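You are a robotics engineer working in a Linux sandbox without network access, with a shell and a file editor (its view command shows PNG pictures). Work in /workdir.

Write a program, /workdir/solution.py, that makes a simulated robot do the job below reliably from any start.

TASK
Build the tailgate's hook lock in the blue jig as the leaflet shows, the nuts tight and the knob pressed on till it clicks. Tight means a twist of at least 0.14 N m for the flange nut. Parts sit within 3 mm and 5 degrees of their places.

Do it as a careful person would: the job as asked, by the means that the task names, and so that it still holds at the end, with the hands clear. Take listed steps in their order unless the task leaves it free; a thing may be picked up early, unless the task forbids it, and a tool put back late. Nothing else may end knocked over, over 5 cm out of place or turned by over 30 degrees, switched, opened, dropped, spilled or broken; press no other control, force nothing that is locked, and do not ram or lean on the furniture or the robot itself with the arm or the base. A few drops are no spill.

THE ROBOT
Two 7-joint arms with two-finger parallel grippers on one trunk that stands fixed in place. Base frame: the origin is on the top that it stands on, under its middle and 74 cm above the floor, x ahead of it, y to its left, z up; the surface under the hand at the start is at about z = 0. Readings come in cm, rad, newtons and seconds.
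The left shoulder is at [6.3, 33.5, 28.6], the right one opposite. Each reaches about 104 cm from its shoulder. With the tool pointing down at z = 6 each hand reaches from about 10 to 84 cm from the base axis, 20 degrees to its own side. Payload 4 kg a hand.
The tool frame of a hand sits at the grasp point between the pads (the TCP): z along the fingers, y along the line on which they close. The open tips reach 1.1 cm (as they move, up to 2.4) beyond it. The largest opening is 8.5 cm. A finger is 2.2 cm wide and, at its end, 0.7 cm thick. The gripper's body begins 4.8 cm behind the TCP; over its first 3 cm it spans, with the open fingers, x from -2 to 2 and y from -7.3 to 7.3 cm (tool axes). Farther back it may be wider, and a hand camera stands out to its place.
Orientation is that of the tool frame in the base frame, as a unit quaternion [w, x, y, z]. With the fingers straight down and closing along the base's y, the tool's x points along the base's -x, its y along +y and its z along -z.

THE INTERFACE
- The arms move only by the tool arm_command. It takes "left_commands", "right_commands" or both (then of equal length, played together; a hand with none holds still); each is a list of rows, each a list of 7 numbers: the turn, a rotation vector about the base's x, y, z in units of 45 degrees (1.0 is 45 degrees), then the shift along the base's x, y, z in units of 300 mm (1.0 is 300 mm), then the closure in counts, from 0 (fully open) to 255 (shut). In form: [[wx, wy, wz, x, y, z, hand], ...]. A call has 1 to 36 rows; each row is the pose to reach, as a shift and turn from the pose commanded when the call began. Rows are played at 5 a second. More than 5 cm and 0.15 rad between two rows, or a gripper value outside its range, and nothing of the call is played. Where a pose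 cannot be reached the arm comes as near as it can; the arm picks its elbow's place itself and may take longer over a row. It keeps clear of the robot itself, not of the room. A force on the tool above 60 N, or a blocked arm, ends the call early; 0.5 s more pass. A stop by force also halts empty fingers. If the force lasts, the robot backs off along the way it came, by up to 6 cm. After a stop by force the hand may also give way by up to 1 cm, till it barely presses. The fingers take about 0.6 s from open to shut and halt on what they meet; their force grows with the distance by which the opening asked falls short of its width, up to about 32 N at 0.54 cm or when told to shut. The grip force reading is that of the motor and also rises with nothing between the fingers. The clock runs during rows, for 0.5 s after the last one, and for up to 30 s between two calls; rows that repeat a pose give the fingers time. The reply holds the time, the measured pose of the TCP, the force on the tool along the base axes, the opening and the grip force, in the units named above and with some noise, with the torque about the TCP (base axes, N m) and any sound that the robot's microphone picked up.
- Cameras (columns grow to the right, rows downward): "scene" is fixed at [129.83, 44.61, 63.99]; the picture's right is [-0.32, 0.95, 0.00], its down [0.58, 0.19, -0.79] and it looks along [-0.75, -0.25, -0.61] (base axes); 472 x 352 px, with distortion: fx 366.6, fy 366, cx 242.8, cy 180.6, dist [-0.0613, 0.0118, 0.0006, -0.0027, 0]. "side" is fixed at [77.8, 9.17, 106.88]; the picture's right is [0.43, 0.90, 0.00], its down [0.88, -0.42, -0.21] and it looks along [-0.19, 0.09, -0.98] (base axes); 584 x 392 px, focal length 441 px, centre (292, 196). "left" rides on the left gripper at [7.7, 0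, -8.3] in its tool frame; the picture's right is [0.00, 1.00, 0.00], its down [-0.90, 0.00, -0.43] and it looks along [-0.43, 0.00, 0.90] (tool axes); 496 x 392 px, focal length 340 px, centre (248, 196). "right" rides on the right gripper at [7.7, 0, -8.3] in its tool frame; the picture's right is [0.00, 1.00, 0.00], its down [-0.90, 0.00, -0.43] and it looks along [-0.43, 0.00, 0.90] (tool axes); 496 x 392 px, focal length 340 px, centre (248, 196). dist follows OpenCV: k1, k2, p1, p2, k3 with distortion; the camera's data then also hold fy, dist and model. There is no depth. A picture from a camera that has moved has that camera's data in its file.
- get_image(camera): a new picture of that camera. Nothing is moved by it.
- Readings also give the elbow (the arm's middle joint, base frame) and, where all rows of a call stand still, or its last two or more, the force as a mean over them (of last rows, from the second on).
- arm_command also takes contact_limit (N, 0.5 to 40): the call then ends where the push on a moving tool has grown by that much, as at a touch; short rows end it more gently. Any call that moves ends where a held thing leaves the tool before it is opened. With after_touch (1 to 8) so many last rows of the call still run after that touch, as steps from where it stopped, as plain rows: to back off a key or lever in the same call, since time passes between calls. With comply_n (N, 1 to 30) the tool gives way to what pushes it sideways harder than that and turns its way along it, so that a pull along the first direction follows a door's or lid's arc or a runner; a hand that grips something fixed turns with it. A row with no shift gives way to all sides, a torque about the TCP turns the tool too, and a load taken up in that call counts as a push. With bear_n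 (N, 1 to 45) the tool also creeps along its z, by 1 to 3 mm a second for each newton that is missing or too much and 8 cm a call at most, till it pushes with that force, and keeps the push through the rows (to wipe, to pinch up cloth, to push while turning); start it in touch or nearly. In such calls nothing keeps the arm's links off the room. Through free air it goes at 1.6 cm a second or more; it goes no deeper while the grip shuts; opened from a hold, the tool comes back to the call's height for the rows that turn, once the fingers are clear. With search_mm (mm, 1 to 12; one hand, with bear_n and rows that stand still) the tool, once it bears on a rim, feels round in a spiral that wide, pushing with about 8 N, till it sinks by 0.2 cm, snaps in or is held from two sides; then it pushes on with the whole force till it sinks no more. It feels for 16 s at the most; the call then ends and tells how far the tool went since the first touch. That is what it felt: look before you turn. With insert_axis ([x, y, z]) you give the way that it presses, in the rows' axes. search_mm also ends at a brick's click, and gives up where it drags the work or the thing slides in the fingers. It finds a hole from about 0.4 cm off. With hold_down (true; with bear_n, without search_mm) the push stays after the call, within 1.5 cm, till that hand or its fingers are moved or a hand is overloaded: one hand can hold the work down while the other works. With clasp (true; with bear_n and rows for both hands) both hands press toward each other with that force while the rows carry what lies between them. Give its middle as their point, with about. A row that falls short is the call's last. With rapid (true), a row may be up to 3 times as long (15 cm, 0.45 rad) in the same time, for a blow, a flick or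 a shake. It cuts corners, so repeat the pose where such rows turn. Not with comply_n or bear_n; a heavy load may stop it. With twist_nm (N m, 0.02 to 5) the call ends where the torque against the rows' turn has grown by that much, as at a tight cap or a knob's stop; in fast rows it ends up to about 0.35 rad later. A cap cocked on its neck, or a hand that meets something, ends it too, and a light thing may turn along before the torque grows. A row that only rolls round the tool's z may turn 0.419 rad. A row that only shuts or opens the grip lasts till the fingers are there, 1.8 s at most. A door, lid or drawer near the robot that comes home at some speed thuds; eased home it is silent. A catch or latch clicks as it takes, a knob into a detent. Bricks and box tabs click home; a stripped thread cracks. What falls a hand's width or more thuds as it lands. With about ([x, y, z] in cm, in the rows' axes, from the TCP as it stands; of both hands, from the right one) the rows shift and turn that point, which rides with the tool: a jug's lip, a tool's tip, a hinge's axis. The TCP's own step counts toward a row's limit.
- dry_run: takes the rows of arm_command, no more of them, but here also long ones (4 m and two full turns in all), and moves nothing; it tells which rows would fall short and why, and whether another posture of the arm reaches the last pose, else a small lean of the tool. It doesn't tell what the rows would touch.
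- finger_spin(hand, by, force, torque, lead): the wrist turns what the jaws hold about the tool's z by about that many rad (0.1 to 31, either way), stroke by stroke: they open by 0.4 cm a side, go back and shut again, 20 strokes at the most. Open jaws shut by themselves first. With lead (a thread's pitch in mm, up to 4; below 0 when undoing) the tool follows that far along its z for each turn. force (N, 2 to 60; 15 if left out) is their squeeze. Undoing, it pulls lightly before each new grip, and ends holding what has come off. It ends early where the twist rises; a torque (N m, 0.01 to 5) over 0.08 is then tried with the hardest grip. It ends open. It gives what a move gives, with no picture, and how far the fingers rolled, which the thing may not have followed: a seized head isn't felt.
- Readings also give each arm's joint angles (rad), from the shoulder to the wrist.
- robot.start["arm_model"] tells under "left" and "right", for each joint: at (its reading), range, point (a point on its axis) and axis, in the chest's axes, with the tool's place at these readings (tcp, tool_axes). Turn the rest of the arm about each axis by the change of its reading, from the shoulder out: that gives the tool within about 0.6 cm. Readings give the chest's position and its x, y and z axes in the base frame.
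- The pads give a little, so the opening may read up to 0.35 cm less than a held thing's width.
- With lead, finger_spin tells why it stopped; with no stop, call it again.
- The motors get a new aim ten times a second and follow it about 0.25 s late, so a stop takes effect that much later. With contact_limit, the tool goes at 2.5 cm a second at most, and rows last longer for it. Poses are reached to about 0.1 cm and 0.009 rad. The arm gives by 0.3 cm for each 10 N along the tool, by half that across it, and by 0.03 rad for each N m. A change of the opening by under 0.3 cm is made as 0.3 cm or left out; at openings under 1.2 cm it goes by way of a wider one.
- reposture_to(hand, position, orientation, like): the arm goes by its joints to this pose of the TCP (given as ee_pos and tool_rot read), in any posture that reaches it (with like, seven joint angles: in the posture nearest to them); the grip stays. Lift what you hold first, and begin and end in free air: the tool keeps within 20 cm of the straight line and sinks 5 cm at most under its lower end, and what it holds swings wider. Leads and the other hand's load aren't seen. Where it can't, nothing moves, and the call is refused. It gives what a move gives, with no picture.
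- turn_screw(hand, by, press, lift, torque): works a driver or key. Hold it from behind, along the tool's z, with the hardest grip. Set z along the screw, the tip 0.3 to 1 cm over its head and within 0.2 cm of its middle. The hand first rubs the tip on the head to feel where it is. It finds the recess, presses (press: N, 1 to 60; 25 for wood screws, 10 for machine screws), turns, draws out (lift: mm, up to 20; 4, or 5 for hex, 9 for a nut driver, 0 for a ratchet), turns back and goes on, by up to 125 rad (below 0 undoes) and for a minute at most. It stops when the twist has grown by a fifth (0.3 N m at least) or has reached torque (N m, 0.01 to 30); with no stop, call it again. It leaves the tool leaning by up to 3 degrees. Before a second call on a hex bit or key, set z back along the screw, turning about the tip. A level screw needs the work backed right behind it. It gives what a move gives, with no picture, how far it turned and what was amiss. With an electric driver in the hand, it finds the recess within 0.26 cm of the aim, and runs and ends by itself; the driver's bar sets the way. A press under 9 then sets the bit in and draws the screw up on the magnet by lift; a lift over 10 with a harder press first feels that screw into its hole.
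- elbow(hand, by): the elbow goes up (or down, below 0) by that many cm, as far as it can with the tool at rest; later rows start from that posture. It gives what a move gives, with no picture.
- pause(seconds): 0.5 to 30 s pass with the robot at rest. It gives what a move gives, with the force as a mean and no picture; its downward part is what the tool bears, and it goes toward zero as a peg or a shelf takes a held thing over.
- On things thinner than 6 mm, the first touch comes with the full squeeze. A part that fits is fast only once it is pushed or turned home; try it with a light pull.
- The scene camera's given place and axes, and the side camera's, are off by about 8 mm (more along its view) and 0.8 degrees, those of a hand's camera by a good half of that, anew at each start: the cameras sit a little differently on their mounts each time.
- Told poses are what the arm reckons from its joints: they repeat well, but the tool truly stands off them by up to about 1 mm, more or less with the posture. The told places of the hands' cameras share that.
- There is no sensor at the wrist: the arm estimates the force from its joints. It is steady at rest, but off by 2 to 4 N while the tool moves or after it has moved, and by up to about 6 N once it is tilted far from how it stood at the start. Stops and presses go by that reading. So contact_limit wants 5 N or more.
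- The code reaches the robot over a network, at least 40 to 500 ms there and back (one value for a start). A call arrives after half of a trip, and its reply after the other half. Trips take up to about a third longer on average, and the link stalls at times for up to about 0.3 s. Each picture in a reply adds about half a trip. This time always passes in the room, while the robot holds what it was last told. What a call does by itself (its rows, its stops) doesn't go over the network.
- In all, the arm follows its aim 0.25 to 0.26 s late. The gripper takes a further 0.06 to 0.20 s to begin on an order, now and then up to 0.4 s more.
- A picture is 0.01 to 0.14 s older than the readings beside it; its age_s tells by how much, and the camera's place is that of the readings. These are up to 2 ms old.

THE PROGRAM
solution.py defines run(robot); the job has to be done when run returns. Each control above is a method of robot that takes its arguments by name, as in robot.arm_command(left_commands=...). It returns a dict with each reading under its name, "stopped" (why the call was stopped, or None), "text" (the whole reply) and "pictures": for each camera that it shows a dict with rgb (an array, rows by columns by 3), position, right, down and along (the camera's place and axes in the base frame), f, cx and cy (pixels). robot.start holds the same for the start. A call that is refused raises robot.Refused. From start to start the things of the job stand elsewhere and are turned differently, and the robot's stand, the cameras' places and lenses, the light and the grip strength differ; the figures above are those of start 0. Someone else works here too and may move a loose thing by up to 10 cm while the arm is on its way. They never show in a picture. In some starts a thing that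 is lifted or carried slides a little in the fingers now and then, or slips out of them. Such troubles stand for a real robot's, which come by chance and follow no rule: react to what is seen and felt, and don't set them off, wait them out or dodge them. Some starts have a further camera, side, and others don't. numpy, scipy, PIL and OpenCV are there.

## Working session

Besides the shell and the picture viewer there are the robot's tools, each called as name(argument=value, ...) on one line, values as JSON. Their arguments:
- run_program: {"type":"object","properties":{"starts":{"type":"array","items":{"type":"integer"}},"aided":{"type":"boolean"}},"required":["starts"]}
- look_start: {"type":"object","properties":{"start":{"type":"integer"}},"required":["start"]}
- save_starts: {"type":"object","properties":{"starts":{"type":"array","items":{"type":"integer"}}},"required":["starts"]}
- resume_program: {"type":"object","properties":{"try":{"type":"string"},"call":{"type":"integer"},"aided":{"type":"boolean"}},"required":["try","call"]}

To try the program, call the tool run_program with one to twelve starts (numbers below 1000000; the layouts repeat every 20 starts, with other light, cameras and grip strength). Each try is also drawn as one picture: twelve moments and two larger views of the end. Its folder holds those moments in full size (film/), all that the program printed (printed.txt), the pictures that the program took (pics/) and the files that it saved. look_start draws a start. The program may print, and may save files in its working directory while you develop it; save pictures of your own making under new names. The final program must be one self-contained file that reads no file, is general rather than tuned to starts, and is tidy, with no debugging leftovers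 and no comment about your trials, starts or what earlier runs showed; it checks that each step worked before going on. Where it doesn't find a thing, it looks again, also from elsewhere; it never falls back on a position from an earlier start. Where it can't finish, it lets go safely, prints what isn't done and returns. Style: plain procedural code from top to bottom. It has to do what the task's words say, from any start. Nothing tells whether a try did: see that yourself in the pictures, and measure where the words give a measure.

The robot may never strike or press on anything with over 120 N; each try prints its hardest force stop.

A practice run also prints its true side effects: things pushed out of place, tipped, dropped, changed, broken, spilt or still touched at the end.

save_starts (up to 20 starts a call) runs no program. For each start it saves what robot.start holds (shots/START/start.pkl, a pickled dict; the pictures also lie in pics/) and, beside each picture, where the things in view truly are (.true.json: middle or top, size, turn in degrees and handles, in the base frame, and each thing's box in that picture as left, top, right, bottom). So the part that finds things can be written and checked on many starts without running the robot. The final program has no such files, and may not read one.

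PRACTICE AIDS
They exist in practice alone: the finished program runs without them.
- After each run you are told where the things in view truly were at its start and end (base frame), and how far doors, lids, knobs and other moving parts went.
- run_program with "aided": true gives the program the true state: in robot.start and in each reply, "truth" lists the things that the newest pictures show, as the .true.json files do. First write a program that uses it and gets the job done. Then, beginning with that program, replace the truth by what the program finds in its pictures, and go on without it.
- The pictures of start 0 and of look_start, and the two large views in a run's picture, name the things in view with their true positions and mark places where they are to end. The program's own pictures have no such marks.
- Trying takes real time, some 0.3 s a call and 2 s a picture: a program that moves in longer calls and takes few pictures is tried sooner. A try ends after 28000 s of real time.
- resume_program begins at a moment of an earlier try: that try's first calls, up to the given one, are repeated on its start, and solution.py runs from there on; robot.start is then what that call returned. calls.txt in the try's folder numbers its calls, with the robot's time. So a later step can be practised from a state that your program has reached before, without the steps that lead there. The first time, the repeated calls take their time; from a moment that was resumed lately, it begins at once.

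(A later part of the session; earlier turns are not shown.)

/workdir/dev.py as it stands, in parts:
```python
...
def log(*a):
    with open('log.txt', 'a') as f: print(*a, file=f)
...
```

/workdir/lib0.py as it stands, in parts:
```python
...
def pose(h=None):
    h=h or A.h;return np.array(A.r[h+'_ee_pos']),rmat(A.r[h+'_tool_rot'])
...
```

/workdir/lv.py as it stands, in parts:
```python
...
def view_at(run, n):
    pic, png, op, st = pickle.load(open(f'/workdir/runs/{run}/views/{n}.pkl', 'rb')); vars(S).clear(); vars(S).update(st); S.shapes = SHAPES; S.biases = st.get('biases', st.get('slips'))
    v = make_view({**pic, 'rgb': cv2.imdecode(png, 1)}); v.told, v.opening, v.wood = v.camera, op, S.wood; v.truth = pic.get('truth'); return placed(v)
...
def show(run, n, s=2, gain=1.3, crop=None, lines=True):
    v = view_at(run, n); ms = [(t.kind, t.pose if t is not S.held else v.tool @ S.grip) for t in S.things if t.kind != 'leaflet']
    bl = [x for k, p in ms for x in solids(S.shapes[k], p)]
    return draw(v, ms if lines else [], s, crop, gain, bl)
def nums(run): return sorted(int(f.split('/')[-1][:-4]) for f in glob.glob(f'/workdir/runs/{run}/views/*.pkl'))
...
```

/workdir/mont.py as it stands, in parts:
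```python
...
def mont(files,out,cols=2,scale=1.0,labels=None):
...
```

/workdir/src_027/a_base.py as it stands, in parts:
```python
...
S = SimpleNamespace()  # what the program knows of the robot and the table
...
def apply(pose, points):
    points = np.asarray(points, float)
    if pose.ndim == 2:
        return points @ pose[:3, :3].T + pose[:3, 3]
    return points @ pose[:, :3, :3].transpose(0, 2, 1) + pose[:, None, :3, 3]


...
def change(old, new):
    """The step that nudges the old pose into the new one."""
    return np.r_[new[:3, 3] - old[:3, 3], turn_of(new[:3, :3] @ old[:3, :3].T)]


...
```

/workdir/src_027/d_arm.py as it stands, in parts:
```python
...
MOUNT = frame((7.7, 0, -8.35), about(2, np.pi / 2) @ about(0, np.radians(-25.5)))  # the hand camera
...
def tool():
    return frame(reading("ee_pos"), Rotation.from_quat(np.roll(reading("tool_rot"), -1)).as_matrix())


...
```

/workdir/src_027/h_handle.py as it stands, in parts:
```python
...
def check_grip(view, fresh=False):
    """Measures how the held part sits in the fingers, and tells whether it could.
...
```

View /workdir/v/a.png

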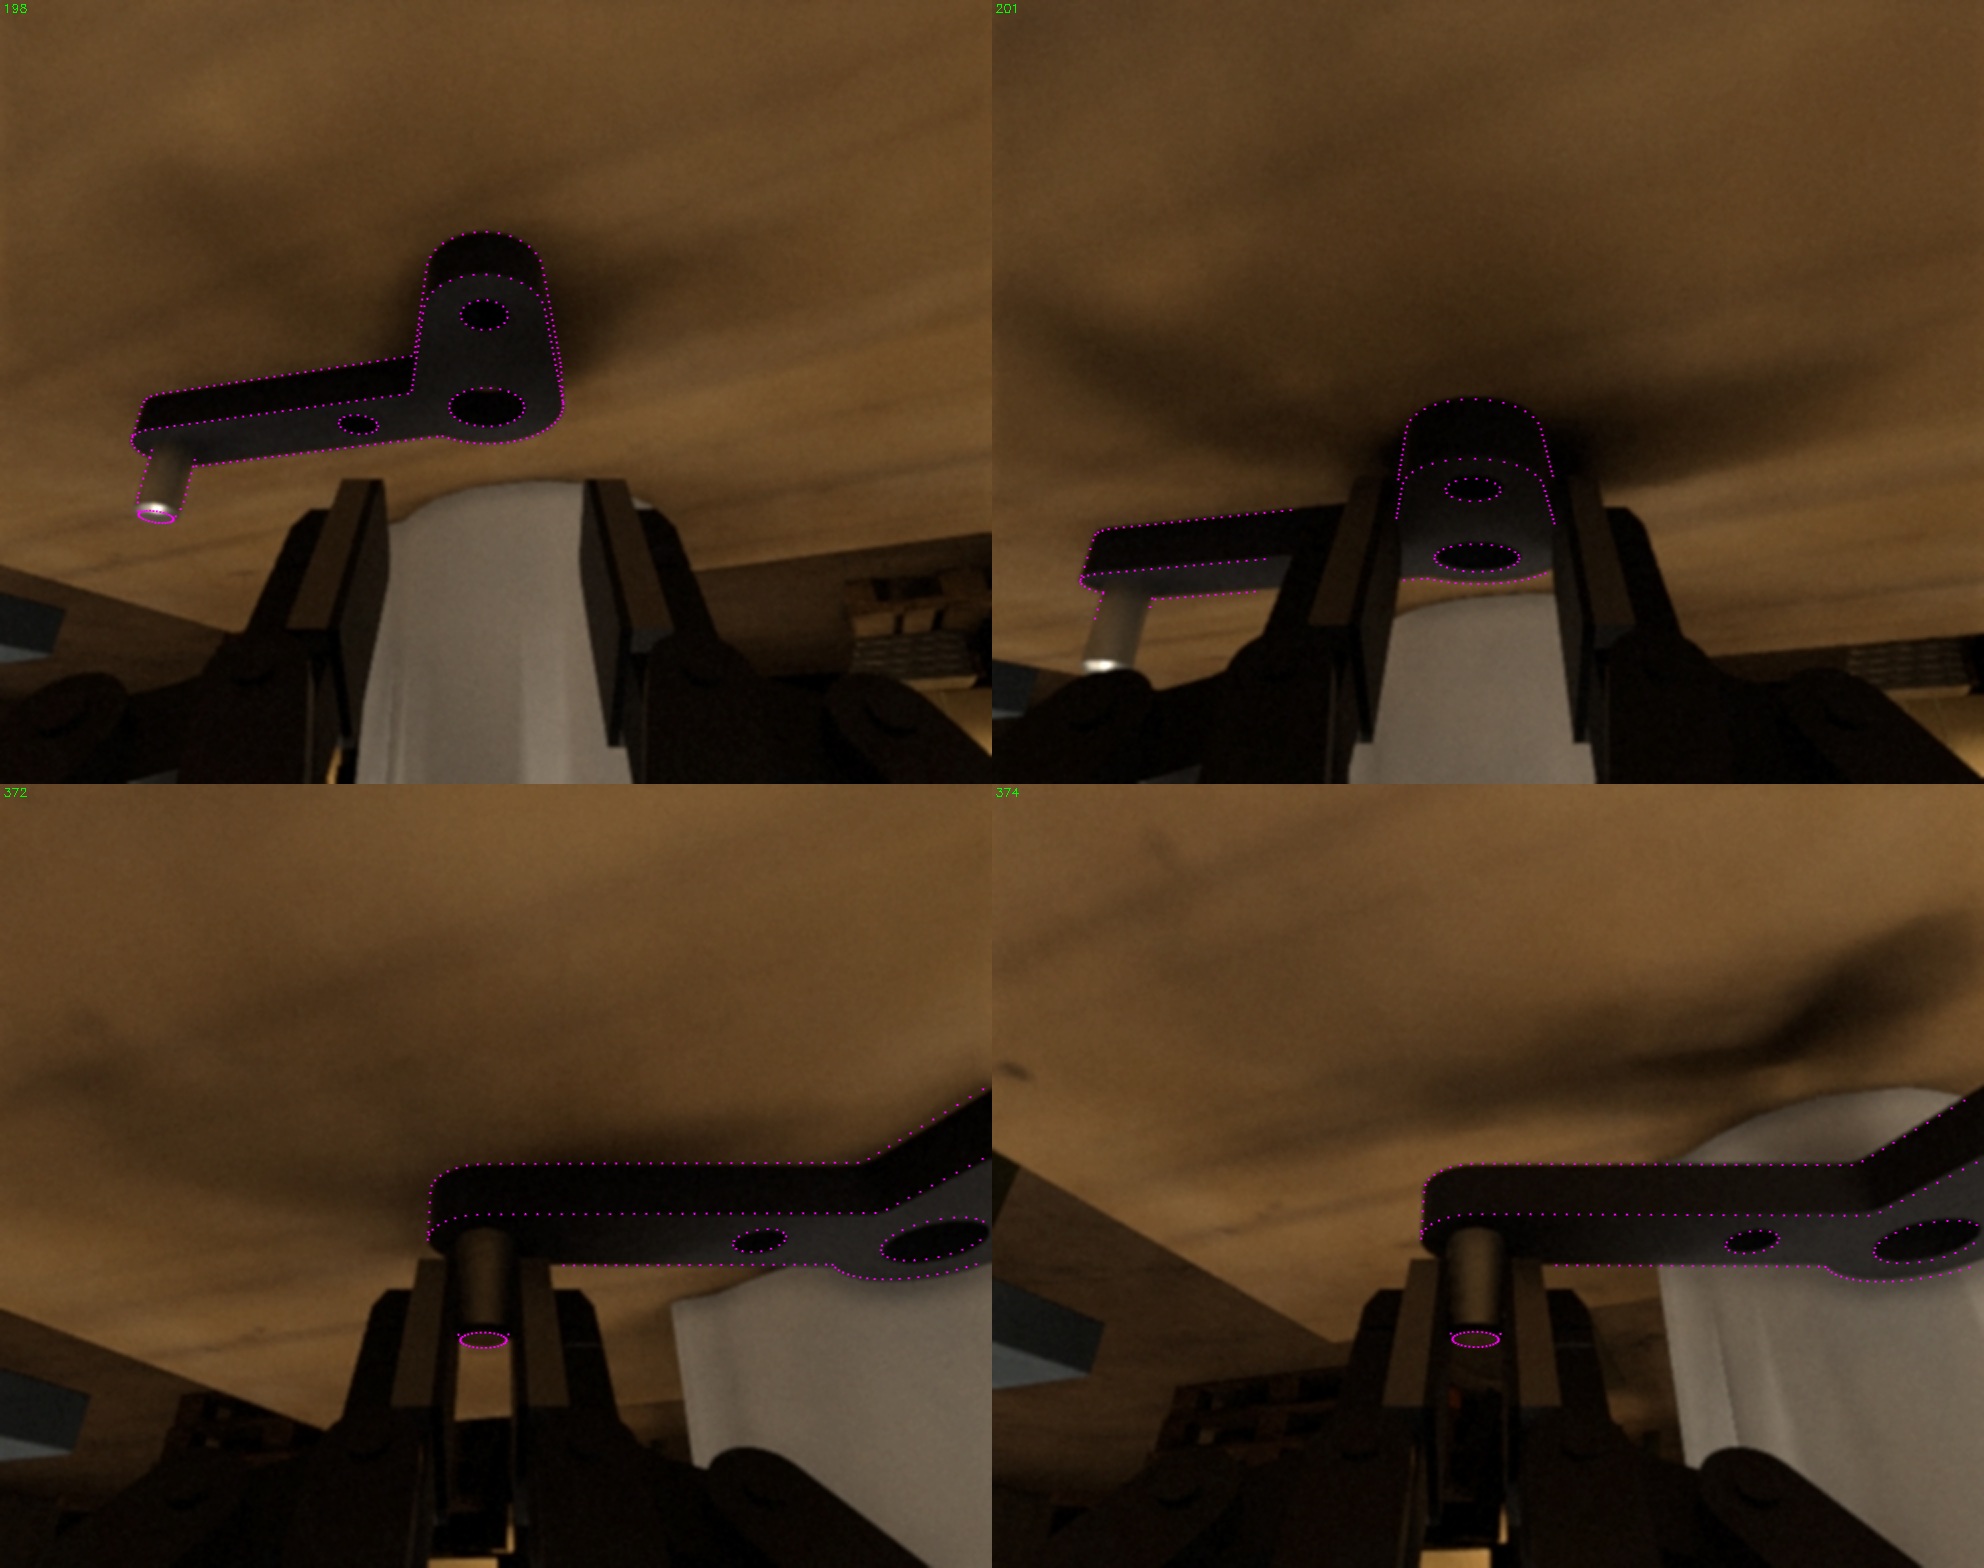

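```bash
cd /workdir && awk '$1==236{p=1} $1==300{p=0} p' runs/027_start49/log.txt | grep -v -E "image|# lock" | sed -E 's/ w=\[[^]]*\]//; s/T \[[^]]*\] //; s/t=[0-9.]+ //' | cut -c1-200; grep -E "# (settle|seat)" runs/027_start49/log.txt | head -16 | cut -c1-120
```

```text
236 arm_co 2r d=[ 0.024 -0.002  2.779] g=200  -> [83.73, 32.23, 6.35] F [-0.2, -0.7, 1.8] op 1.84 0.0  | 
237 arm_co 2r d=[0. 0. 0.] g=171  -> [83.74, 32.23, 6.36] F [-0.2, -0.7, 1.8] op 2.84 0.1  | 
238 arm_co 2r d=[ 0.012 -0.015  3.007] g=171  -> [83.69, 32.21, 9.38] F [0.7, -1.7, 1.2] op 2.84 0.1  | 
239 repost   -> [85.88, 29.98, 10.46] F [0.3, -2.2, 1.3] op 2.84 0.1  | 
241 arm_co 3r d=[-0.893  6.928  0.006] g=171  -> [85.0, 36.85, 10.55] F [0.1, -1.2, 0.9] op 2.84 0.2  | 
   # review lever 0.977 [92.581 34.128 -0.103] True
   # plan lever 4.35 True [88.823 33.774  2.74 ] 23.692
243 arm_co 3r d=[ 3.832 -3.117 -4.314] g=171  -> [88.89, 33.77, 6.3] F [-0.3, -1.3, 1.8] op 2.84 0.1  | 
245 arm_co 9r d=[-0.02   0.001 -3.474] g=171 {'contact_limit': 9} -> [88.81, 33.76, 2.69] F [1.1, -0.3, 0.0] op 2.84 0.1  | 
246 arm_co 2r d=[0. 0. 0.] g=254  -> [88.82, 33.79, 2.73] F [0.5, -0.9, 0.7] op 2.0 28.9  | 
   # grip lever 0.98 [ 0.054  0.007  0.012  0.004 -0.003  0.002] 2.0
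248 arm_co 9r d=[0.001 0.014 4.003] g=254 {'contact_limit': 11.2} -> [88.83, 33.82, 6.74] F [-1.2, -0.3, -1.0] op 2.0 29.1  | 
   # grip lever 0.98 [-0.001  0.    -0.003  0.002 -0.     0.001] 2.0
250 repost   -> [42.06, 15.6, 14.03] F [-0.3, -1.3, -1.0] op 2.0 28.4  | 
   # grip lever 0.979 [ 0.002 -0.001 -0.008 -0.    -0.    -0.   ] 2.0
252 arm_co 2r d=[ 0.036  0.056 -4.002] g=254  -> [42.02, 15.66, 10.07] F [-0.5, -2.4, -0.3] op 2.0 29.2  | 
   # grip lever 0.971 [-0.003 -0.002 -0.005 -0.002 -0.001 -0.   ] 2.0
254 arm_co 1r d=[ 0.032  0.012 -0.024] g=254  -> [42.15, 15.69, 10.02] F [-0.2, -2.1, -0.6] op 2.0 28.9  | 
255 arm_co 36r d=[-0.013 -0.006 -5.651] g=254 {'contact_limit': 6} -> [42.2, 15.65, 7.33] F [-0.8, -0.5, -0.5] op 2.0 28.9 stopped in row 22: TOUCH | 
   # stuck 2.913
256 arm_co 2r d=[0. 0. 0.] g=254 {'bear_n': 9, 'search_mm': 2, 'insert_axis': [0, 0, -1]} -> [41.87, 15.86, 5.98] F [0.4, -2.1, 0.2] op 2.04 28.8 stopped in row 2: it sank and bears again, or is held 
257 arm_co 9r d=[ 0.135 -0.119 -1.613] g=254 {'contact_limit': 6} -> [41.88, 15.83, 5.91] F [1.2, -1.2, -1.7] op 2.04 28.4 stopped in row 2: TOUCH | 
   # stuck 1.674
258 arm_co 2r d=[0. 0. 0.] g=254 {'bear_n': 9, 'search_mm': 2, 'insert_axis': [0, 0, -1]} -> [41.88, 15.83, 5.7] F [4.5, -4.3, 6.7] op 2.0 29.1  | the left tool went since the first touch: [-0.01, 0.0
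   # grip lever 0.877 [-0.022 -0.076  0.456 -0.044  0.092  0.021] 2.0
   # seat [-0.045  0.075  1.969  0.02  -0.152 -0.009] [ 4.5 -4.3  6.7]
260 arm_co 15r d=[ 0.27 -0.14  4.32] g=254 {'contact_limit': 11.2} -> [41.77, 16.04, 9.72] F [0.6, -0.7, -0.4] op 2.0 29.1  | 
261 arm_co 2r d=[ 0.513 -0.269  4.181] g=254  -> [42.3, 15.73, 13.81] F [1.2, -0.7, -1.5] op 2.0 28.9  | 
   # grip lever 0.957 [-0.044  0.068  0.112  0.022  0.036 -0.015] 2.0
263 arm_co 2r d=[-0.052  0.053 -3.962] g=254  -> [42.21, 15.83, 9.83] F [1.9, -0.4, -1.2] op 2.0 28.6  | 
   # grip lever 0.977 [-0.005  0.007  0.026  0.009  0.015 -0.002] 2.0
265 arm_co 1r d=[ 0.049 -0.03   0.047] g=254  -> [42.29, 15.69, 9.92] F [1.4, -0.1, -1.2] op 2.0 29.1  | 
266 arm_co 36r d=[-0.055 -0.018 -5.528] g=254 {'contact_limit': 6} -> [42.29, 15.7, 7.27] F [1.0, 0.0, -1.3] op 2.0 28.8 stopped in row 24: TOUCH | 
   # stuck 2.958
267 arm_co 2r d=[0. 0. 0.] g=254 {'bear_n': 9, 'search_mm': 3, 'insert_axis': [0, 0, -1]} -> [42.12, 15.9, 6.05] F [0.2, -1.0, 0.0] op 2.04 28.9 stopped in row 2: it sank and bears again, or is held f
268 arm_co 11r d=[ 0.111 -0.082 -1.766] g=254 {'contact_limit': 6} -> [42.22, 15.8, 6.07] F [-0.3, -0.6, -0.5] op 2.04 29.1 stopped in row 3: TOUCH | 
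   # stuck 1.794
269 arm_co 2r d=[0. 0. 0.] g=254 {'bear_n': 9, 'search_mm': 3, 'insert_axis': [0, 0, -1]} -> [42.41, 15.87, 5.92] F [-1.2, 0.4, 1.6] op 2.0 28.9 stopped in row 2: it sank and bears again, or is held f
   # grip lever 0.907 [-0.058  0.011  0.327  0.018  0.119 -0.002] 2.0
   # seat [ 0.201  0.     1.929 -0.023 -0.123 -0.019] [-1.2  0.4  1.6]
271 arm_co 14r d=[-0.12 -0.18  4.  ] g=254 {'contact_limit': 11.2} -> [42.33, 15.69, 9.86] F [0.6, -1.3, -1.1] op 2.0 29.0  | 
272 arm_co 2r d=[0.221 0.055 4.112] g=254  -> [42.42, 15.76, 13.99] F [1.5, -0.3, -1.3] op 2.0 28.9  | 
   # grip lever 0.951 [-0.022  0.01   0.03   0.01   0.028 -0.   ] 2.0
274 arm_co 2r d=[ 0.199 -0.031 -3.939] g=254  -> [42.7, 15.69, 9.96] F [1.2, -0.7, -1.0] op 2.0 28.8  | 
   # grip lever 0.925 [-0.002 -0.001  0.003  0.001  0.003 -0.   ] 2.0
276 arm_co 1r d=[ 0.007 -0.006  0.041] g=254  -> [42.71, 15.73, 10.07] F [1.0, -0.8, -1.0] op 2.0 28.8  | 
277 arm_co 35r d=[ 0.004  0.062 -5.648] g=254 {'contact_limit': 6} -> [42.75, 15.73, 7.41] F [0.6, -1.1, 0.0] op 2.0 28.9 stopped in row 21: TOUCH | 
   # stuck 2.938
278 arm_co 2r d=[0. 0. 0.] g=254 {'bear_n': 9, 'search_mm': 4, 'insert_axis': [0, 0, -1]} -> [42.37, 15.7, 6.22] F [0.9, -0.8, -1.1] op 2.0 28.7 stopped in row 2: it sank and bears again, or is held f
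279 arm_co 12r d=[ 0.19   0.007 -1.793] g=254 {'contact_limit': 6} -> [42.59, 15.69, 6.11] F [1.0, -0.3, -1.5] op 2.0 28.6 stopped in row 4: TOUCH | 
   # stuck 1.645
280 arm_co 2r d=[0. 0. 0.] g=254 {'bear_n': 9, 'search_mm': 4, 'insert_axis': [0, 0, -1]} -> [42.65, 15.57, 5.89] F [0.6, 2.8, 6.4] op 2.0 28.8  | the left tool went since the first touch: [0.02, -0.1
   # grip lever 0.852 [-0.092 -0.011  0.667 -0.001  0.208  0.003] 2.0
   # seat [ 0.09  -0.09   2.137  0.004 -0.226  0.011] [0.6 2.8 6.4]
282 arm_co 14r d=[0.06 0.16 4.18] g=254 {'contact_limit': 11.2} -> [42.69, 15.59, 9.75] F [0.4, -0.4, -1.5] op 2.0 29.2  | 
283 arm_co 1r d=[0.    0.    1.972] g=254  -> [42.7, 15.6, 11.76] F [1.3, -0.5, -1.5] op 2.0 29.0  | 
284 repost   -> [55.78, 3.01, 11.75] F [0.1, -0.7, -1.0] op 2.0 28.8  | 
285 arm_co 3r d=[-0.001  0.006 -6.028] g=254  -> [55.83, 3.05, 5.67] F [0.0, -2.0, -0.6] op 2.0 28.4  | 
   # grip lever 0.983 [-0.     0.003  0.001 -0.001  0.    -0.001] 2.0
287 arm_co 1r d=[-0.016 -0.012 -0.484] g=254  -> [55.71, 2.99, 5.19] F [0.4, -3.1, -0.9] op 2.0 28.4  | 
288 arm_co 13r d=[ 0.02   0.007 -2.54 ] g=254 {'contact_limit': 6} -> [55.86, 3.01, 2.78] F [0.2, -1.9, 0.4] op 2.0 28.5  | 
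   # down 0.052 [53.     3.    -0.085]
289 arm_co 2r d=[0. 0. 0.] g=171  -> [55.81, 3.01, 2.67] F [0.3, -1.8, 1.1] op 2.76 0.0  | 
290 arm_co 3r d=[ 0.005 -0.002  3.788] g=171  -> [55.8, 3.03, 6.47] F [-0.1, -0.9, 1.2] op 2.76 0.1  | 
291 arm_co 2r d=[0.467 3.476 4.   ] g=171  -> [56.27, 6.48, 10.48] F [0.8, -1.1, 0.3] op 2.76 0.1  | 
293 arm_co 3r d=[-0.015 -6.996 -0.002] g=171  -> [56.22, -0.54, 10.43] F [0.7, -0.4, -0.1] op 2.76 0.0  | 
   # review lever 0.998 [53.092  2.962 -0.036] True
   # plan lever 1.068 True [56.287  2.981  2.555] -0.123
295 arm_co 2r d=[ 0.041  3.499 -4.486] g=171  -> [56.22, 3.03, 5.94] F [-0.1, -0.9, 1.5] op 2.76 0.1  | 
297 arm_co 9r d=[ 0.02  -0.015 -3.411] g=171 {'contact_limit': 9} -> [56.25, 2.99, 2.5] F [0.7, -0.9, 1.4] op 2.76 0.2  | 
298 arm_co 2r d=[0. 0. 0.] g=254  -> [56.26, 2.99, 2.54] F [-0.2, -0.4, 4.2] op 2.0 29.0  | 
   # grip lever 0.978 [-0.037  0.008 -0.052  0.    -0.002 -0.002] 2.0
   # seat [-0.067 -0.038  0.02   0.008  0.004  0.003] [2.9 2.7 3.5]
   # settle back plate 0.939 [-0.097 -0.09   0.     0.    -0.     0.002]
   # seat [ 0.026 -0.011 -0.007 -0.001  0.002 -0.003] [-0.2  0.6  1.5]
   # settle buffer 0.877 [ 0.028 -0.047 -0.     0.     0.    -0.002]
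   # seat [-0.01   0.032 -0.037 -0.001  0.004  0.001] [ 0.7 -1.4  0.9]
   # settle bush 0.949 [-0.041  0.021 -0.     0.    -0.     0.002]
   # seat [-0.006 -0.021 -0.048  0.001  0.003  0.003] [ 0.7 -0.1  1.8]
   # settle bush 0.918 [ 0.018 -0.019 -0.     0.     0.     0.001]
   # seat [ 0.051  0.05  -0.02  -0.002 -0.002 -0.005] [ 0.3 -0.9  2.2]
   # settle washer 0.952 [ 0.105  0.009 -0.    -0.     0.    -0.001]
   # seat [ 0.006 -0.006  0.078 -0.001 -0.    -0.004] [ 0.8 -1.2  1.4]
   # settle washer 0.95 [ 0.027  0.019  0.     0.     0.    -0.001]
   # seat [-0.045  0.075  1.969  0.02  -0.152 -0.009] [ 4.5 -4.3  6.7]
   # seat [ 0.201  0.     1.929 -0.023 -0.123 -0.019] [-1.2  0.4  1.6]
   # seat [ 0.09  -0.09   2.137  0.004 -0.226  0.011] [0.6 2.8 6.4]
   # seat [-0.297  0.061  0.026  0.002  0.016 -0.011] [ 0.4 -0.7  0.3]
```

```bash
cd /workdir && awk '$1==249{p=1} $1==312{p=0} p' runs/027_start49/log.txt | grep -E "image|# lock|settle|seat|stuck" | tr '\n' ' ' | sed -E 's/ +/ /g; s/image left/\n/g' | cut -c1-220; cat > /tmp/q.py <<'EOF'
exec(open('/workdir/lv.py').read().split("if __name__")[0])
run = '027_start49'
for n in nums(run):
    if 170 < n < 330:
        v = view_at(run, n)
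        if len(S.built) > 3 and (S.held is not None and v.tool[0, 3] < 50 or n > 305): print(n, 'jig', S.jig.pose[:3, 3], 'plate', S.built[0].pose[:2, 3], 'bush', S.built[3].pose[:2, 3], 'held', S.held and (v.tool @ S.grip)[:3, 3])
EOF
python /tmp/q.py
```

```text
249 
 251 
 # lock [ 0.016 0.042 0.002 0. 0. -0. ] # lock [ 0.007 -0.002 0. 0. -0. 0. ] 253 
 # lock [ 0.013 0.011 -0.014 0. 0. -0. ] # lock [ 0.002 -0.003 0. 0. 0. 0. ] # stuck 2.913 # stuck 1.674 259 
 # seat [-0.045 0.075 1.969 0.02 -0.152 -0.009] [ 4.5 -4.3 6.7] 262 
 # lock [-0.103 0.008 -0.007 -0. -0. -0.002] # lock [ 0.008 0.027 0. 0. -0. -0.007] 264 
 # lock [ 0.005 -0.006 -0.005 -0. -0. 0.001] # lock [ 0.001 0.007 0. 0. -0. -0.002] # stuck 2.958 # stuck 1.794 270 
 # seat [ 0.201 0. 1.929 -0.023 -0.123 -0.019] [-1.2 0.4 1.6] 273 
 # lock [ 0.122 0.021 -0.007 -0. 0. 0.002] # lock [-0.01 0.011 0. 0. 0. 0.006] 275 
 # lock [ 0.001 -0.009 0.001 -0. 0. -0. ] # lock [0.001 0.003 0. 0. 0. 0.001] # stuck 2.938 # stuck 1.645 281 
 # seat [ 0.09 -0.09 2.137 0.004 -0.226 0.011] [0.6 2.8 6.4] 286 
 292 
 294 
 296 
 299 
 301 
 303 
 # lock [ 0.043 -0.039 0.011 0. 0. -0. ] # lock [-0.008 0.005 0. -0. 0. 0.007] 305 
 # lock [ 0.006 0.022 -0.003 0. 0. -0. ] # lock [0. 0.003 0. 0. 0. 0.003] # stuck 2.91 # stuck 0.577 311 
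 # seat [-0.297 0.061 0.026 0.002 0.016 -0.011] [ 0.4 -0.7 0.3] 
179 jig [50.034 15.809 -0.043] plate [49.994 15.624] bush [45.799 15.616] held [45.034 31.512  1.247]
181 jig [50.034 15.809 -0.043] plate [49.994 15.624] bush [45.799 15.616] held [45.041 31.564  5.225]
183 jig [50.034 15.809 -0.043] plate [49.994 15.624] bush [45.799 15.616] held [45.826 15.591 11.218]
185 jig [50.082 15.795 -0.014] plate [50.043 15.617] bush [45.848 15.622] held [45.798 15.677  7.159]
189 jig [50.071 15.795 -0.013] plate [50.032 15.621] bush [45.838 15.627] held [45.845 15.632  1.481]
251 jig [50.066 15.777  0.027] plate [50.027 15.602] bush [45.832 15.603] held [45.839 15.594 11.286]
253 jig [50.083 15.819  0.029] plate [50.051 15.642] bush [45.856 15.644] held [45.841 15.641  7.309]
259 jig [50.096 15.83   0.015] plate [50.065 15.65 ] bush [45.87  15.652] held [45.784 15.647  3.174]
262 jig [50.096 15.83   0.015] plate [50.065 15.65 ] bush [45.87  15.652] held [45.906 15.623 11.218]
264 jig [49.993 15.837  0.008] plate [49.969 15.685] bush [45.775 15.726] held [45.745 15.757  7.165]
270 jig [49.998 15.832  0.004] plate [49.976 15.686] bush [45.781 15.73 ] held [45.932 15.731  3.231]
273 jig [49.998 15.832  0.004] plate [49.976 15.686] bush [45.781 15.73 ] held [45.718 15.771 11.246]
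275 jig [50.121 15.853 -0.003] plate [50.089 15.718] bush [45.894 15.729] held [45.9   15.706  7.176]
281 jig [50.122 15.844 -0.002] plate [50.091 15.712] bush [45.897 15.72 ] held [45.858 15.647  3.088]
303 jig [50.122 15.844 -0.002] plate [50.091 15.712] bush [45.897 15.72 ] held [45.869 15.681 11.243]
305 jig [50.165 15.805  0.009] plate [50.127 15.678] bush [45.932 15.658] held [45.921 15.699  7.168]
311 jig [50.171 15.827  0.006] plate [50.134 15.703] bush [45.94  15.673] held [45.659 15.698  1.639]
314 jig [50.171 15.827  0.006] plate [50.134 15.703] bush [45.94  15.673] held None
316 jig [50.01  15.862 -0.026] plate [49.978 15.743] bush [45.783 15.727] held None
318 jig [50.01  15.862 -0.026] plate [49.978 15.743] bush [45.783 15.727] held None
321 jig [50.01  15.862 -0.026] plate [49.978 15.743] bush [45.783 15.727] held None
323 jig [50.01  15.862 -0.026] plate [49.978 15.743] bush [45.783 15.727] held None
325 jig [50.01  15.862 -0.026] plate [49.978 15.743] bush [45.783 15.727] held None
328 jig [50.01  15.862 -0.026] plate [49.978 15.743] bush [45.783 15.727] held [74.865 35.402  0.005]
```

```bash
cd /workdir && cat > /tmp/q.py <<'EOF'
exec(open('/workdir/lv.py').read().split("if __name__")[0])
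run = '027_start49'; ims = []
ns = [253, 259, 264, 270, 305, 311]
for n in ns:
    v = view_at(run, n); c = S.built[3].pose[:3, 3] + (0, 0, 4)
    ims.append(show(run, n, 3, 1.8, (c, 100)))
print(change(MOUNT, S.mount))
mont(ims, '/workdir/v/a.png', 3, 1, [str(n) for n in ns])
EOF
python /tmp/q.py
```

```text
[ 0.481  0.651 -0.262  0.001 -0.006  0.005]
```

View /workdir/v/a.png

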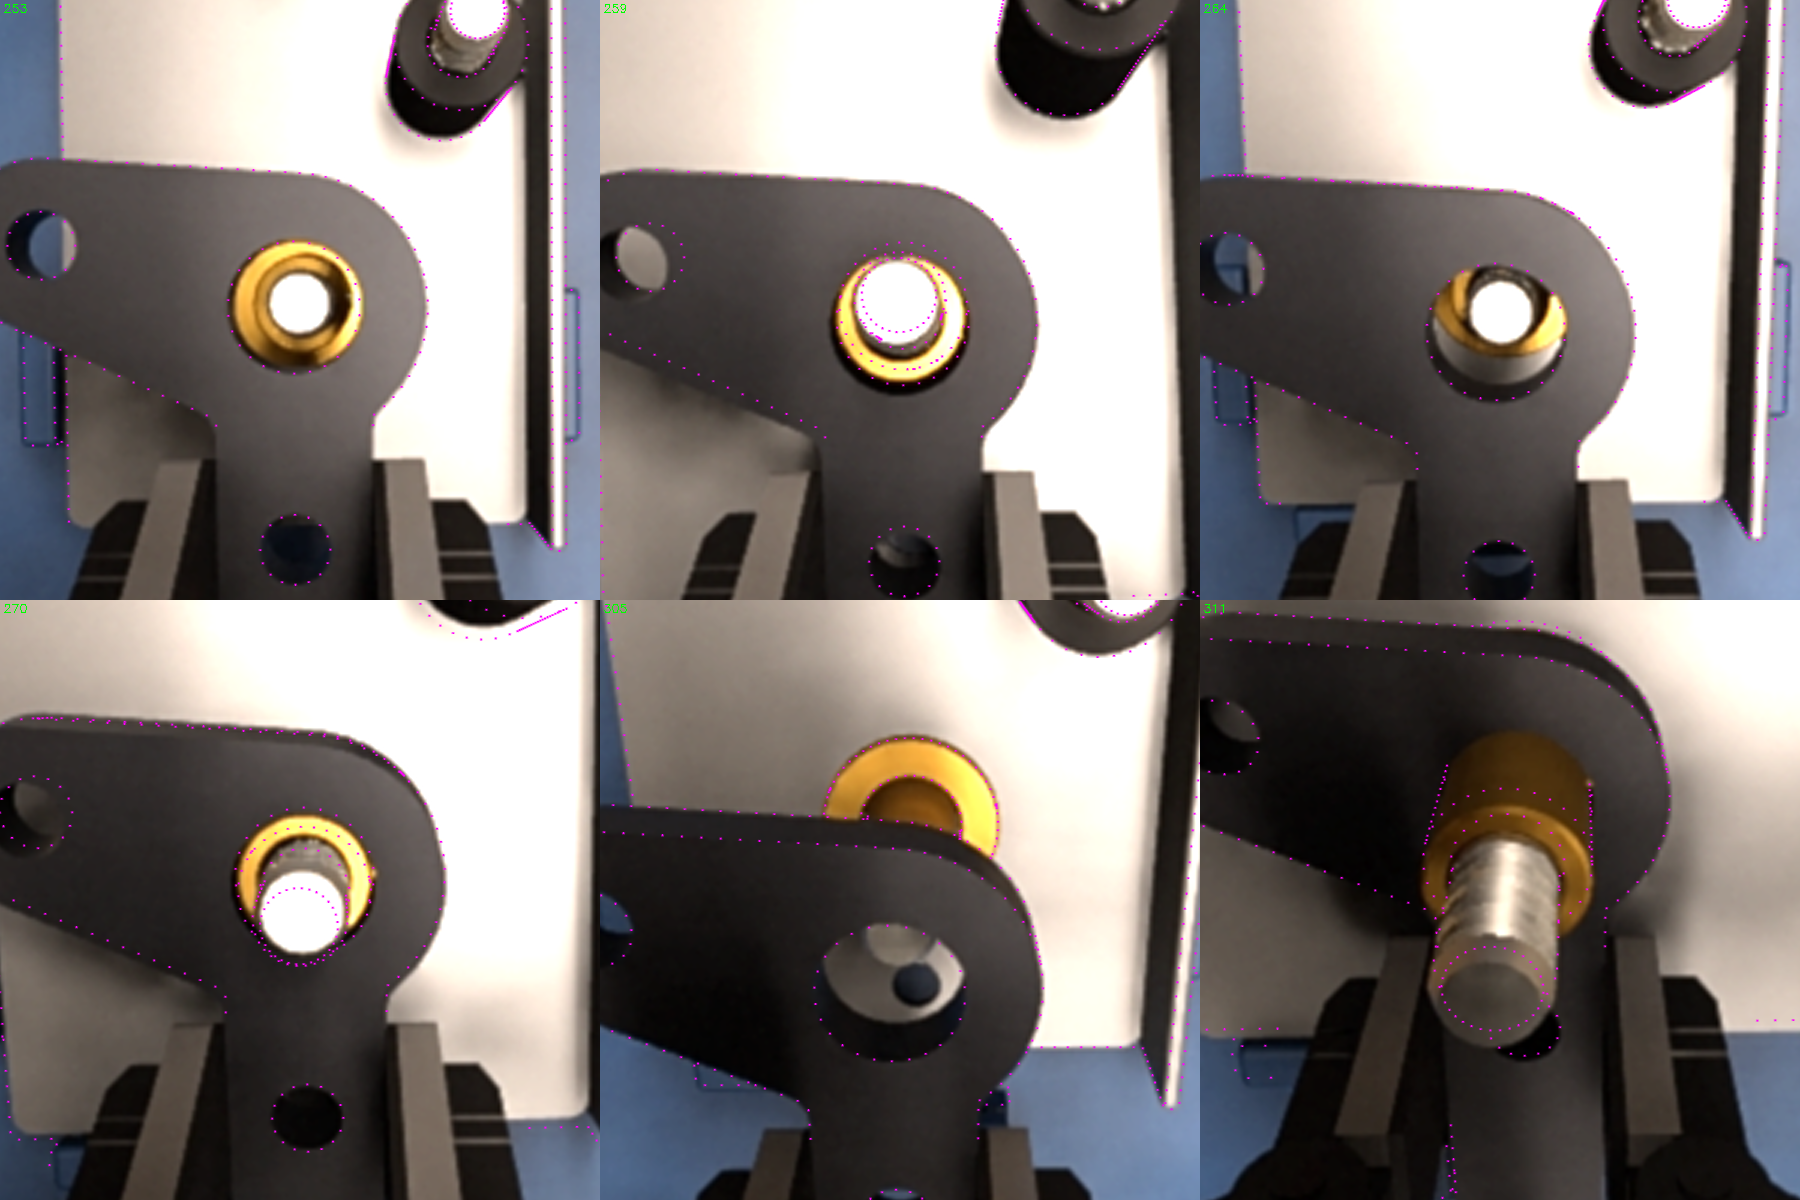

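```bash
cd /workdir && f() { awk -v a=$2 -v b=$3 '$1==a{p=1} $1==b{p=0} p' runs/027_start$1/log.txt | grep -v -E "# lock" | sed -E 's/ w=\[[^]]*\]//; s/T \[[^]]*\] //; s/t=[0-9.]+ //' | cut -c1-170; }; f 41 86 96; echo; f 42 128 137; echo; f 53 368 380; cat > /tmp/q.py <<'EOF'
exec(open('/workdir/lv.py').read().split("if __name__")[0])
ims = []; L = [('027_start41', 90), ('027_start42', 93), ('027_start42', 132), ('027_start53', 375)]
for run, n in L:
    v = view_at(run, n); ims.append(show(run, n, 2, 1.8, (apply(v.tool, (0, 0, 2.5)), 110)))
mont(ims, '/workdir/v/a.png', 4, 1, [str(n) for n in L])
EOF
python /tmp/q.py
```

```text
86 arm_co 2r d=[-0.029 -0.018 -3.981] g=254  -> [49.97, -12.92, 10.74] F [-0.1, -1.4, 1.0] op 2.12 44.0  | 
87 image right
   # grip buffer 0.69 [ 0.003  0.001 -0.002  0.    -0.001 -0.   ] 2.12
88 arm_co 1r d=[-0.003 -0.024  0.005] g=254  -> [49.95, -12.94, 10.73] F [-0.1, -1.5, 0.8] op 2.12 43.5  | 
89 arm_co 35r d=[-0.001 -0.017 -6.056] g=254 {'contact_limit': 6} -> [49.98, -12.96, 4.79] F [0.2, 0.3, 2.6] op 2.12 43.5  | 
90 image right
   # grip buffer 0.737 [-0.001 -0.021 -1.638 -0.     0.     0.   ] 2.12
   # seat [ 0.05   0.046 -1.558  0.002  0.001  0.001] [0.2 0.3 2.6]
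91 arm_co 2r d=[0. 0. 0.] g=165  -> [49.9, -13.01, 4.62] F [0.6, -0.4, 0.6] op 3.04 0.0  | 
92 arm_co 2r d=[-0.04  -0.016  2.024] g=165  -> [49.86, -13.05, 6.69] F [-0.1, -0.4, -1.3] op 3.04 0.0  | 
93 image right
   # settle buffer 0.809 [ 0.006  0.027  0.    -0.     0.     0.001]
CHECKPOINT 93 step 2 bush
94 arm_co 2r d=[0. 0. 0.] g=183  -> [49.89, -13.05, 6.7] F [-0.6, -0.4, -1.3] op 2.44 0.2  | 
95 arm_co 3r d=[ 0.001 -0.02   6.003] g=183  -> [49.91, -13.08, 12.7] F [0.1, -0.8, -0.8] op 2.44 0.0  | 

128 arm_co 2r d=[-2.368  3.075 -2.492] g=183  -> [12.14, 3.88, 6.71] F [-0.1, 0.4, 1.1] op 2.44 0.1  | 
129 image left
130 arm_co 9r d=[ 0.011 -0.001 -3.33 ] g=183 {'contact_limit': 9} -> [12.2, 3.82, 3.42] F [-0.8, 0.5, 1.3] op 2.44 0.0  | 
131 arm_co 2r d=[0. 0. 0.] g=254  -> [12.2, 3.81, 3.4] F [-0.8, 0.3, 1.3] op 1.59 39.7  | 
132 image left
   # grip bush 0 [0. 0. 0. 0. 0. 0.] 1.59
133 arm_co 9r d=[ 0.011 -0.035  4.015] g=254 {'contact_limit': 9.5} -> [12.22, 3.87, 7.37] F [-0.9, 0.2, 0.8] op 1.59 39.5  | 
134 image left
   # grip bush 0.84 [ 0.005 -0.004  0.041 -0.    -0.001 -0.   ] 1.59
135 repost   -> [45.52, 15.76, 14.63] F [-0.9, -0.9, 0.0] op 1.59 39.8  | 
136 image left
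   # grip bush 0.868 [ 0.003 -0.004  0.013 -0.    -0.001 -0.   ] 1.59

368 image right
   # grip collar 0.883 [ 0.006  0.001 -0.007  0.    -0.001 -0.   ] 2.49
369 arm_co 1r d=[-0.004 -0.03   0.001] g=254  -> [45.97, -15.32, 9.96] F [0.6, 0.3, 1.5] op 2.49 44.7  | 
370 arm_co 31r d=[-0.012 -0.022 -4.655] g=254 {'contact_limit': 6} -> [45.94, -15.37, 7.25] F [0.7, 1.9, 0.2] op 2.49 43.7 stopped in row 24: TOUCH | 
   # stuck 1.907
371 arm_co 2r d=[0. 0. 0.] g=254 {'bear_n': 9, 'search_mm': 2, 'insert_axis': [0, 0, -1]} -> [45.68, -15.25, 5.38] F [1.3, 2.1, 1.8] op 2.49 43.7 stopped in row 2: it san
372 image right
   # grip collar 0.848 [ 0.003  0.004 -0.01  -0.    -0.001  0.   ] 2.49
   # seat [-0.257  0.116  0.031 -0.01   0.002  0.006] [1.3 2.1 1.8]
373 arm_co 2r d=[0. 0. 0.] g=156  -> [45.68, -15.25, 5.37] F [1.1, 2.9, 0.5] op 3.36 0.0  | 
374 arm_co 2r d=[0.    0.    2.743] g=156  -> [45.73, -15.21, 8.15] F [0.0, 0.9, -1.9] op 3.36 0.1  | 
375 image right
   # settle collar 0.455 [-0.022 -0.121 -0.     0.    -0.     0.001]
376 arm_co 5r d=[-2.102  4.433  5.385] g=156  -> [43.67, -10.84, 13.54] F [-0.1, 1.2, -1.1] op 3.36 0.0  | 
377 image right
378 arm_co 6r d=[ 2.103 -4.29   1.364] g=156  -> [45.7, -15.02, 14.87] F [-1.1, 2.4, 0.3] op 3.36 0.0  | 
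379 image right
   # settle collar 0.943 [-0.218  0.11   0.    -0.    -0.    -0.002]
CHECKPOINT 379 step 12 collar
```

View /workdir/v/a.png

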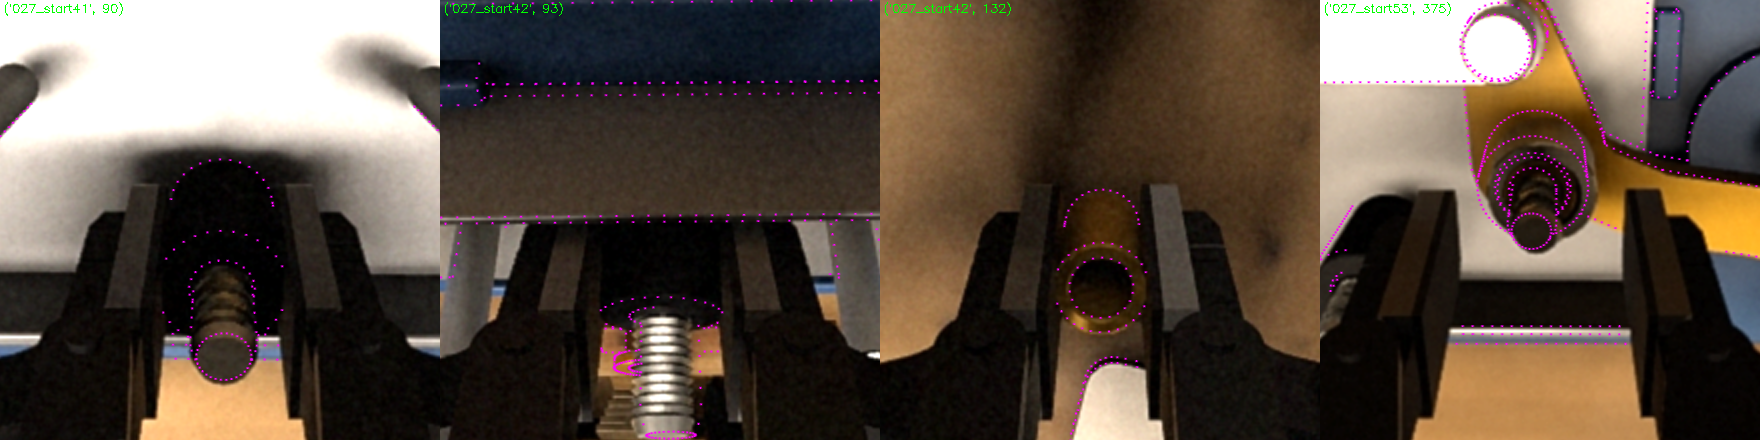

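```bash
cd /workdir && cat > /tmp/q.py <<'EOF'
exec(open('/workdir/lv.py').read().split("if __name__")[0])
cases = []
for d in sorted(glob.glob('/workdir/runs/02[2-7]*')):
    run = d.split('/')[-1]; L = open(d + '/log.txt').read().split('\n'); n = None
    for k, l in enumerate(L):
        w = l.split()
        if len(w) > 1 and w[1] == 'image': n = int(w[0])
        if l.startswith('   # seat') and any(x in L[k - 1] for x in ('lever', 'hook', 'cover', 'back')):
            z = float(l.split('[')[1].split()[2])
            if z > 0.3: cases.append((run, n))
for run, n in cases:
    ns = nums(run); i = ns.index(n)
    view_at(run, ns[i + 3]); 
    if S.held is None: continue
    ref = S.grip; v = view_at(run, n); g0 = S.grip.copy(); out = []
    for rep in range(3):
        check_grip(v); out.append(change(v.tool @ ref, v.tool @ S.grip))
    print(run, n, S.held.kind, 'moved', change(v.tool @ g0, v.tool @ ref)[[2, 3, 4]]); [print('     err', o) for o in out]
EOF
python /tmp/q.py
```

```text
Traceback (most recent call last):
  File "/tmp/q.py", line 17, in <module>
    check_grip(v); out.append(change(v.tool @ ref, v.tool @ S.grip))
    ~~~~~~~~~~^^^
  File "<string>", line 1491, in check_grip
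AttributeError: 'types.SimpleNamespace' object has no attribute 'swivels'
```

```bash
cd /workdir && sed -i "s/S.biases = st.get('biases', st.get('slips'))/S.biases = st.get('biases', st.get('slips')); S.swivels = st.get('swivels', False); S.doubt = st.get('doubt', 0)/" lv.py && python /tmp/q.py
```

```text
022_start1 416 hook moved [ 0.79  -0.041 -0.181]
     err [-0.034 -0.011 -0.005  0.015  0.007 -0.005]
     err [-0.027 -0.021  0.042  0.003 -0.007 -0.007]
     err [-0.026 -0.026  0.045 -0.002 -0.009 -0.008]
024_start33 274 hook moved [ 0.995 -0.061 -0.248]
     err [-0.053 -0.063  0.052  0.014 -0.004 -0.017]
     err [-0.056 -0.072  0.061  0.004 -0.006 -0.02 ]
     err [-0.056 -0.078  0.066 -0.004 -0.007 -0.022]
024_start33 285 hook moved [ 0.737 -0.041 -0.194]
     err [ 0.005  0.005 -0.018  0.007  0.006  0.001]
     err [ 0.003  0.002 -0.009  0.003  0.003  0.001]
     err [ 0.002 -0.    -0.006 -0.     0.002  0.   ]
024_start33 328 hook moved [ 1.032 -0.071 -0.253]
     err [-0.043 -0.034  0.03   0.016  0.003 -0.009]
     err [-0.045 -0.047  0.043  0.002  0.001 -0.013]
     err [-0.046 -0.051  0.044 -0.003  0.    -0.015]
024_start36 253 hook moved [ 0.959 -0.082 -0.254]
     err [ 0.002  0.019 -0.019 -0.008  0.009  0.008]
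     err [ 0.002  0.017 -0.025 -0.011  0.01   0.007]
     err [ 0.002  0.017 -0.025 -0.011  0.01   0.007]
025_start34 95 back plate moved [-0.02  -0.133  0.021]
     err [ 0.03   0.036  0.083  0.074 -0.021 -0.027]
     err [ 0.032  0.035  0.099  0.07  -0.021 -0.027]
     err [ 0.032  0.035  0.1    0.07  -0.021 -0.027]
026_start40 260 hook moved [0.983 0.105 0.221]
     err [ 0.006 -0.039  0.048 -0.018  0.008  0.011]
     err [ 0.005 -0.02   0.065  0.002  0.01   0.006]
     err [ 0.004 -0.013  0.069  0.011  0.011  0.004]
026_start40 271 hook moved [0.74  0.019 0.201]
     err [ 0.017  0.031  0.014 -0.002 -0.002 -0.009]
     err [ 0.019  0.03   0.023 -0.003  0.002 -0.009]
     err [ 0.02   0.03   0.027 -0.002  0.003 -0.009]
027_start49 259 lever moved [ 0.6    0.01  -0.143]
     err [-0.025  0.072 -0.145  0.03   0.05   0.02 ]
     err [-0.014  0.039 -0.004  0.015  0.013  0.013]
     err [-0.014  0.032  0.018  0.005  0.004  0.011]
027_start49 270 lever moved [ 0.362 -0.033 -0.149]
     err [-0.02   0.008 -0.035  0.012  0.031  0.001]
     err [-0.007  0.003 -0.006  0.002  0.003  0.   ]
     err [-0.006  0.002 -0.009  0.001  0.001  0.   ]
```

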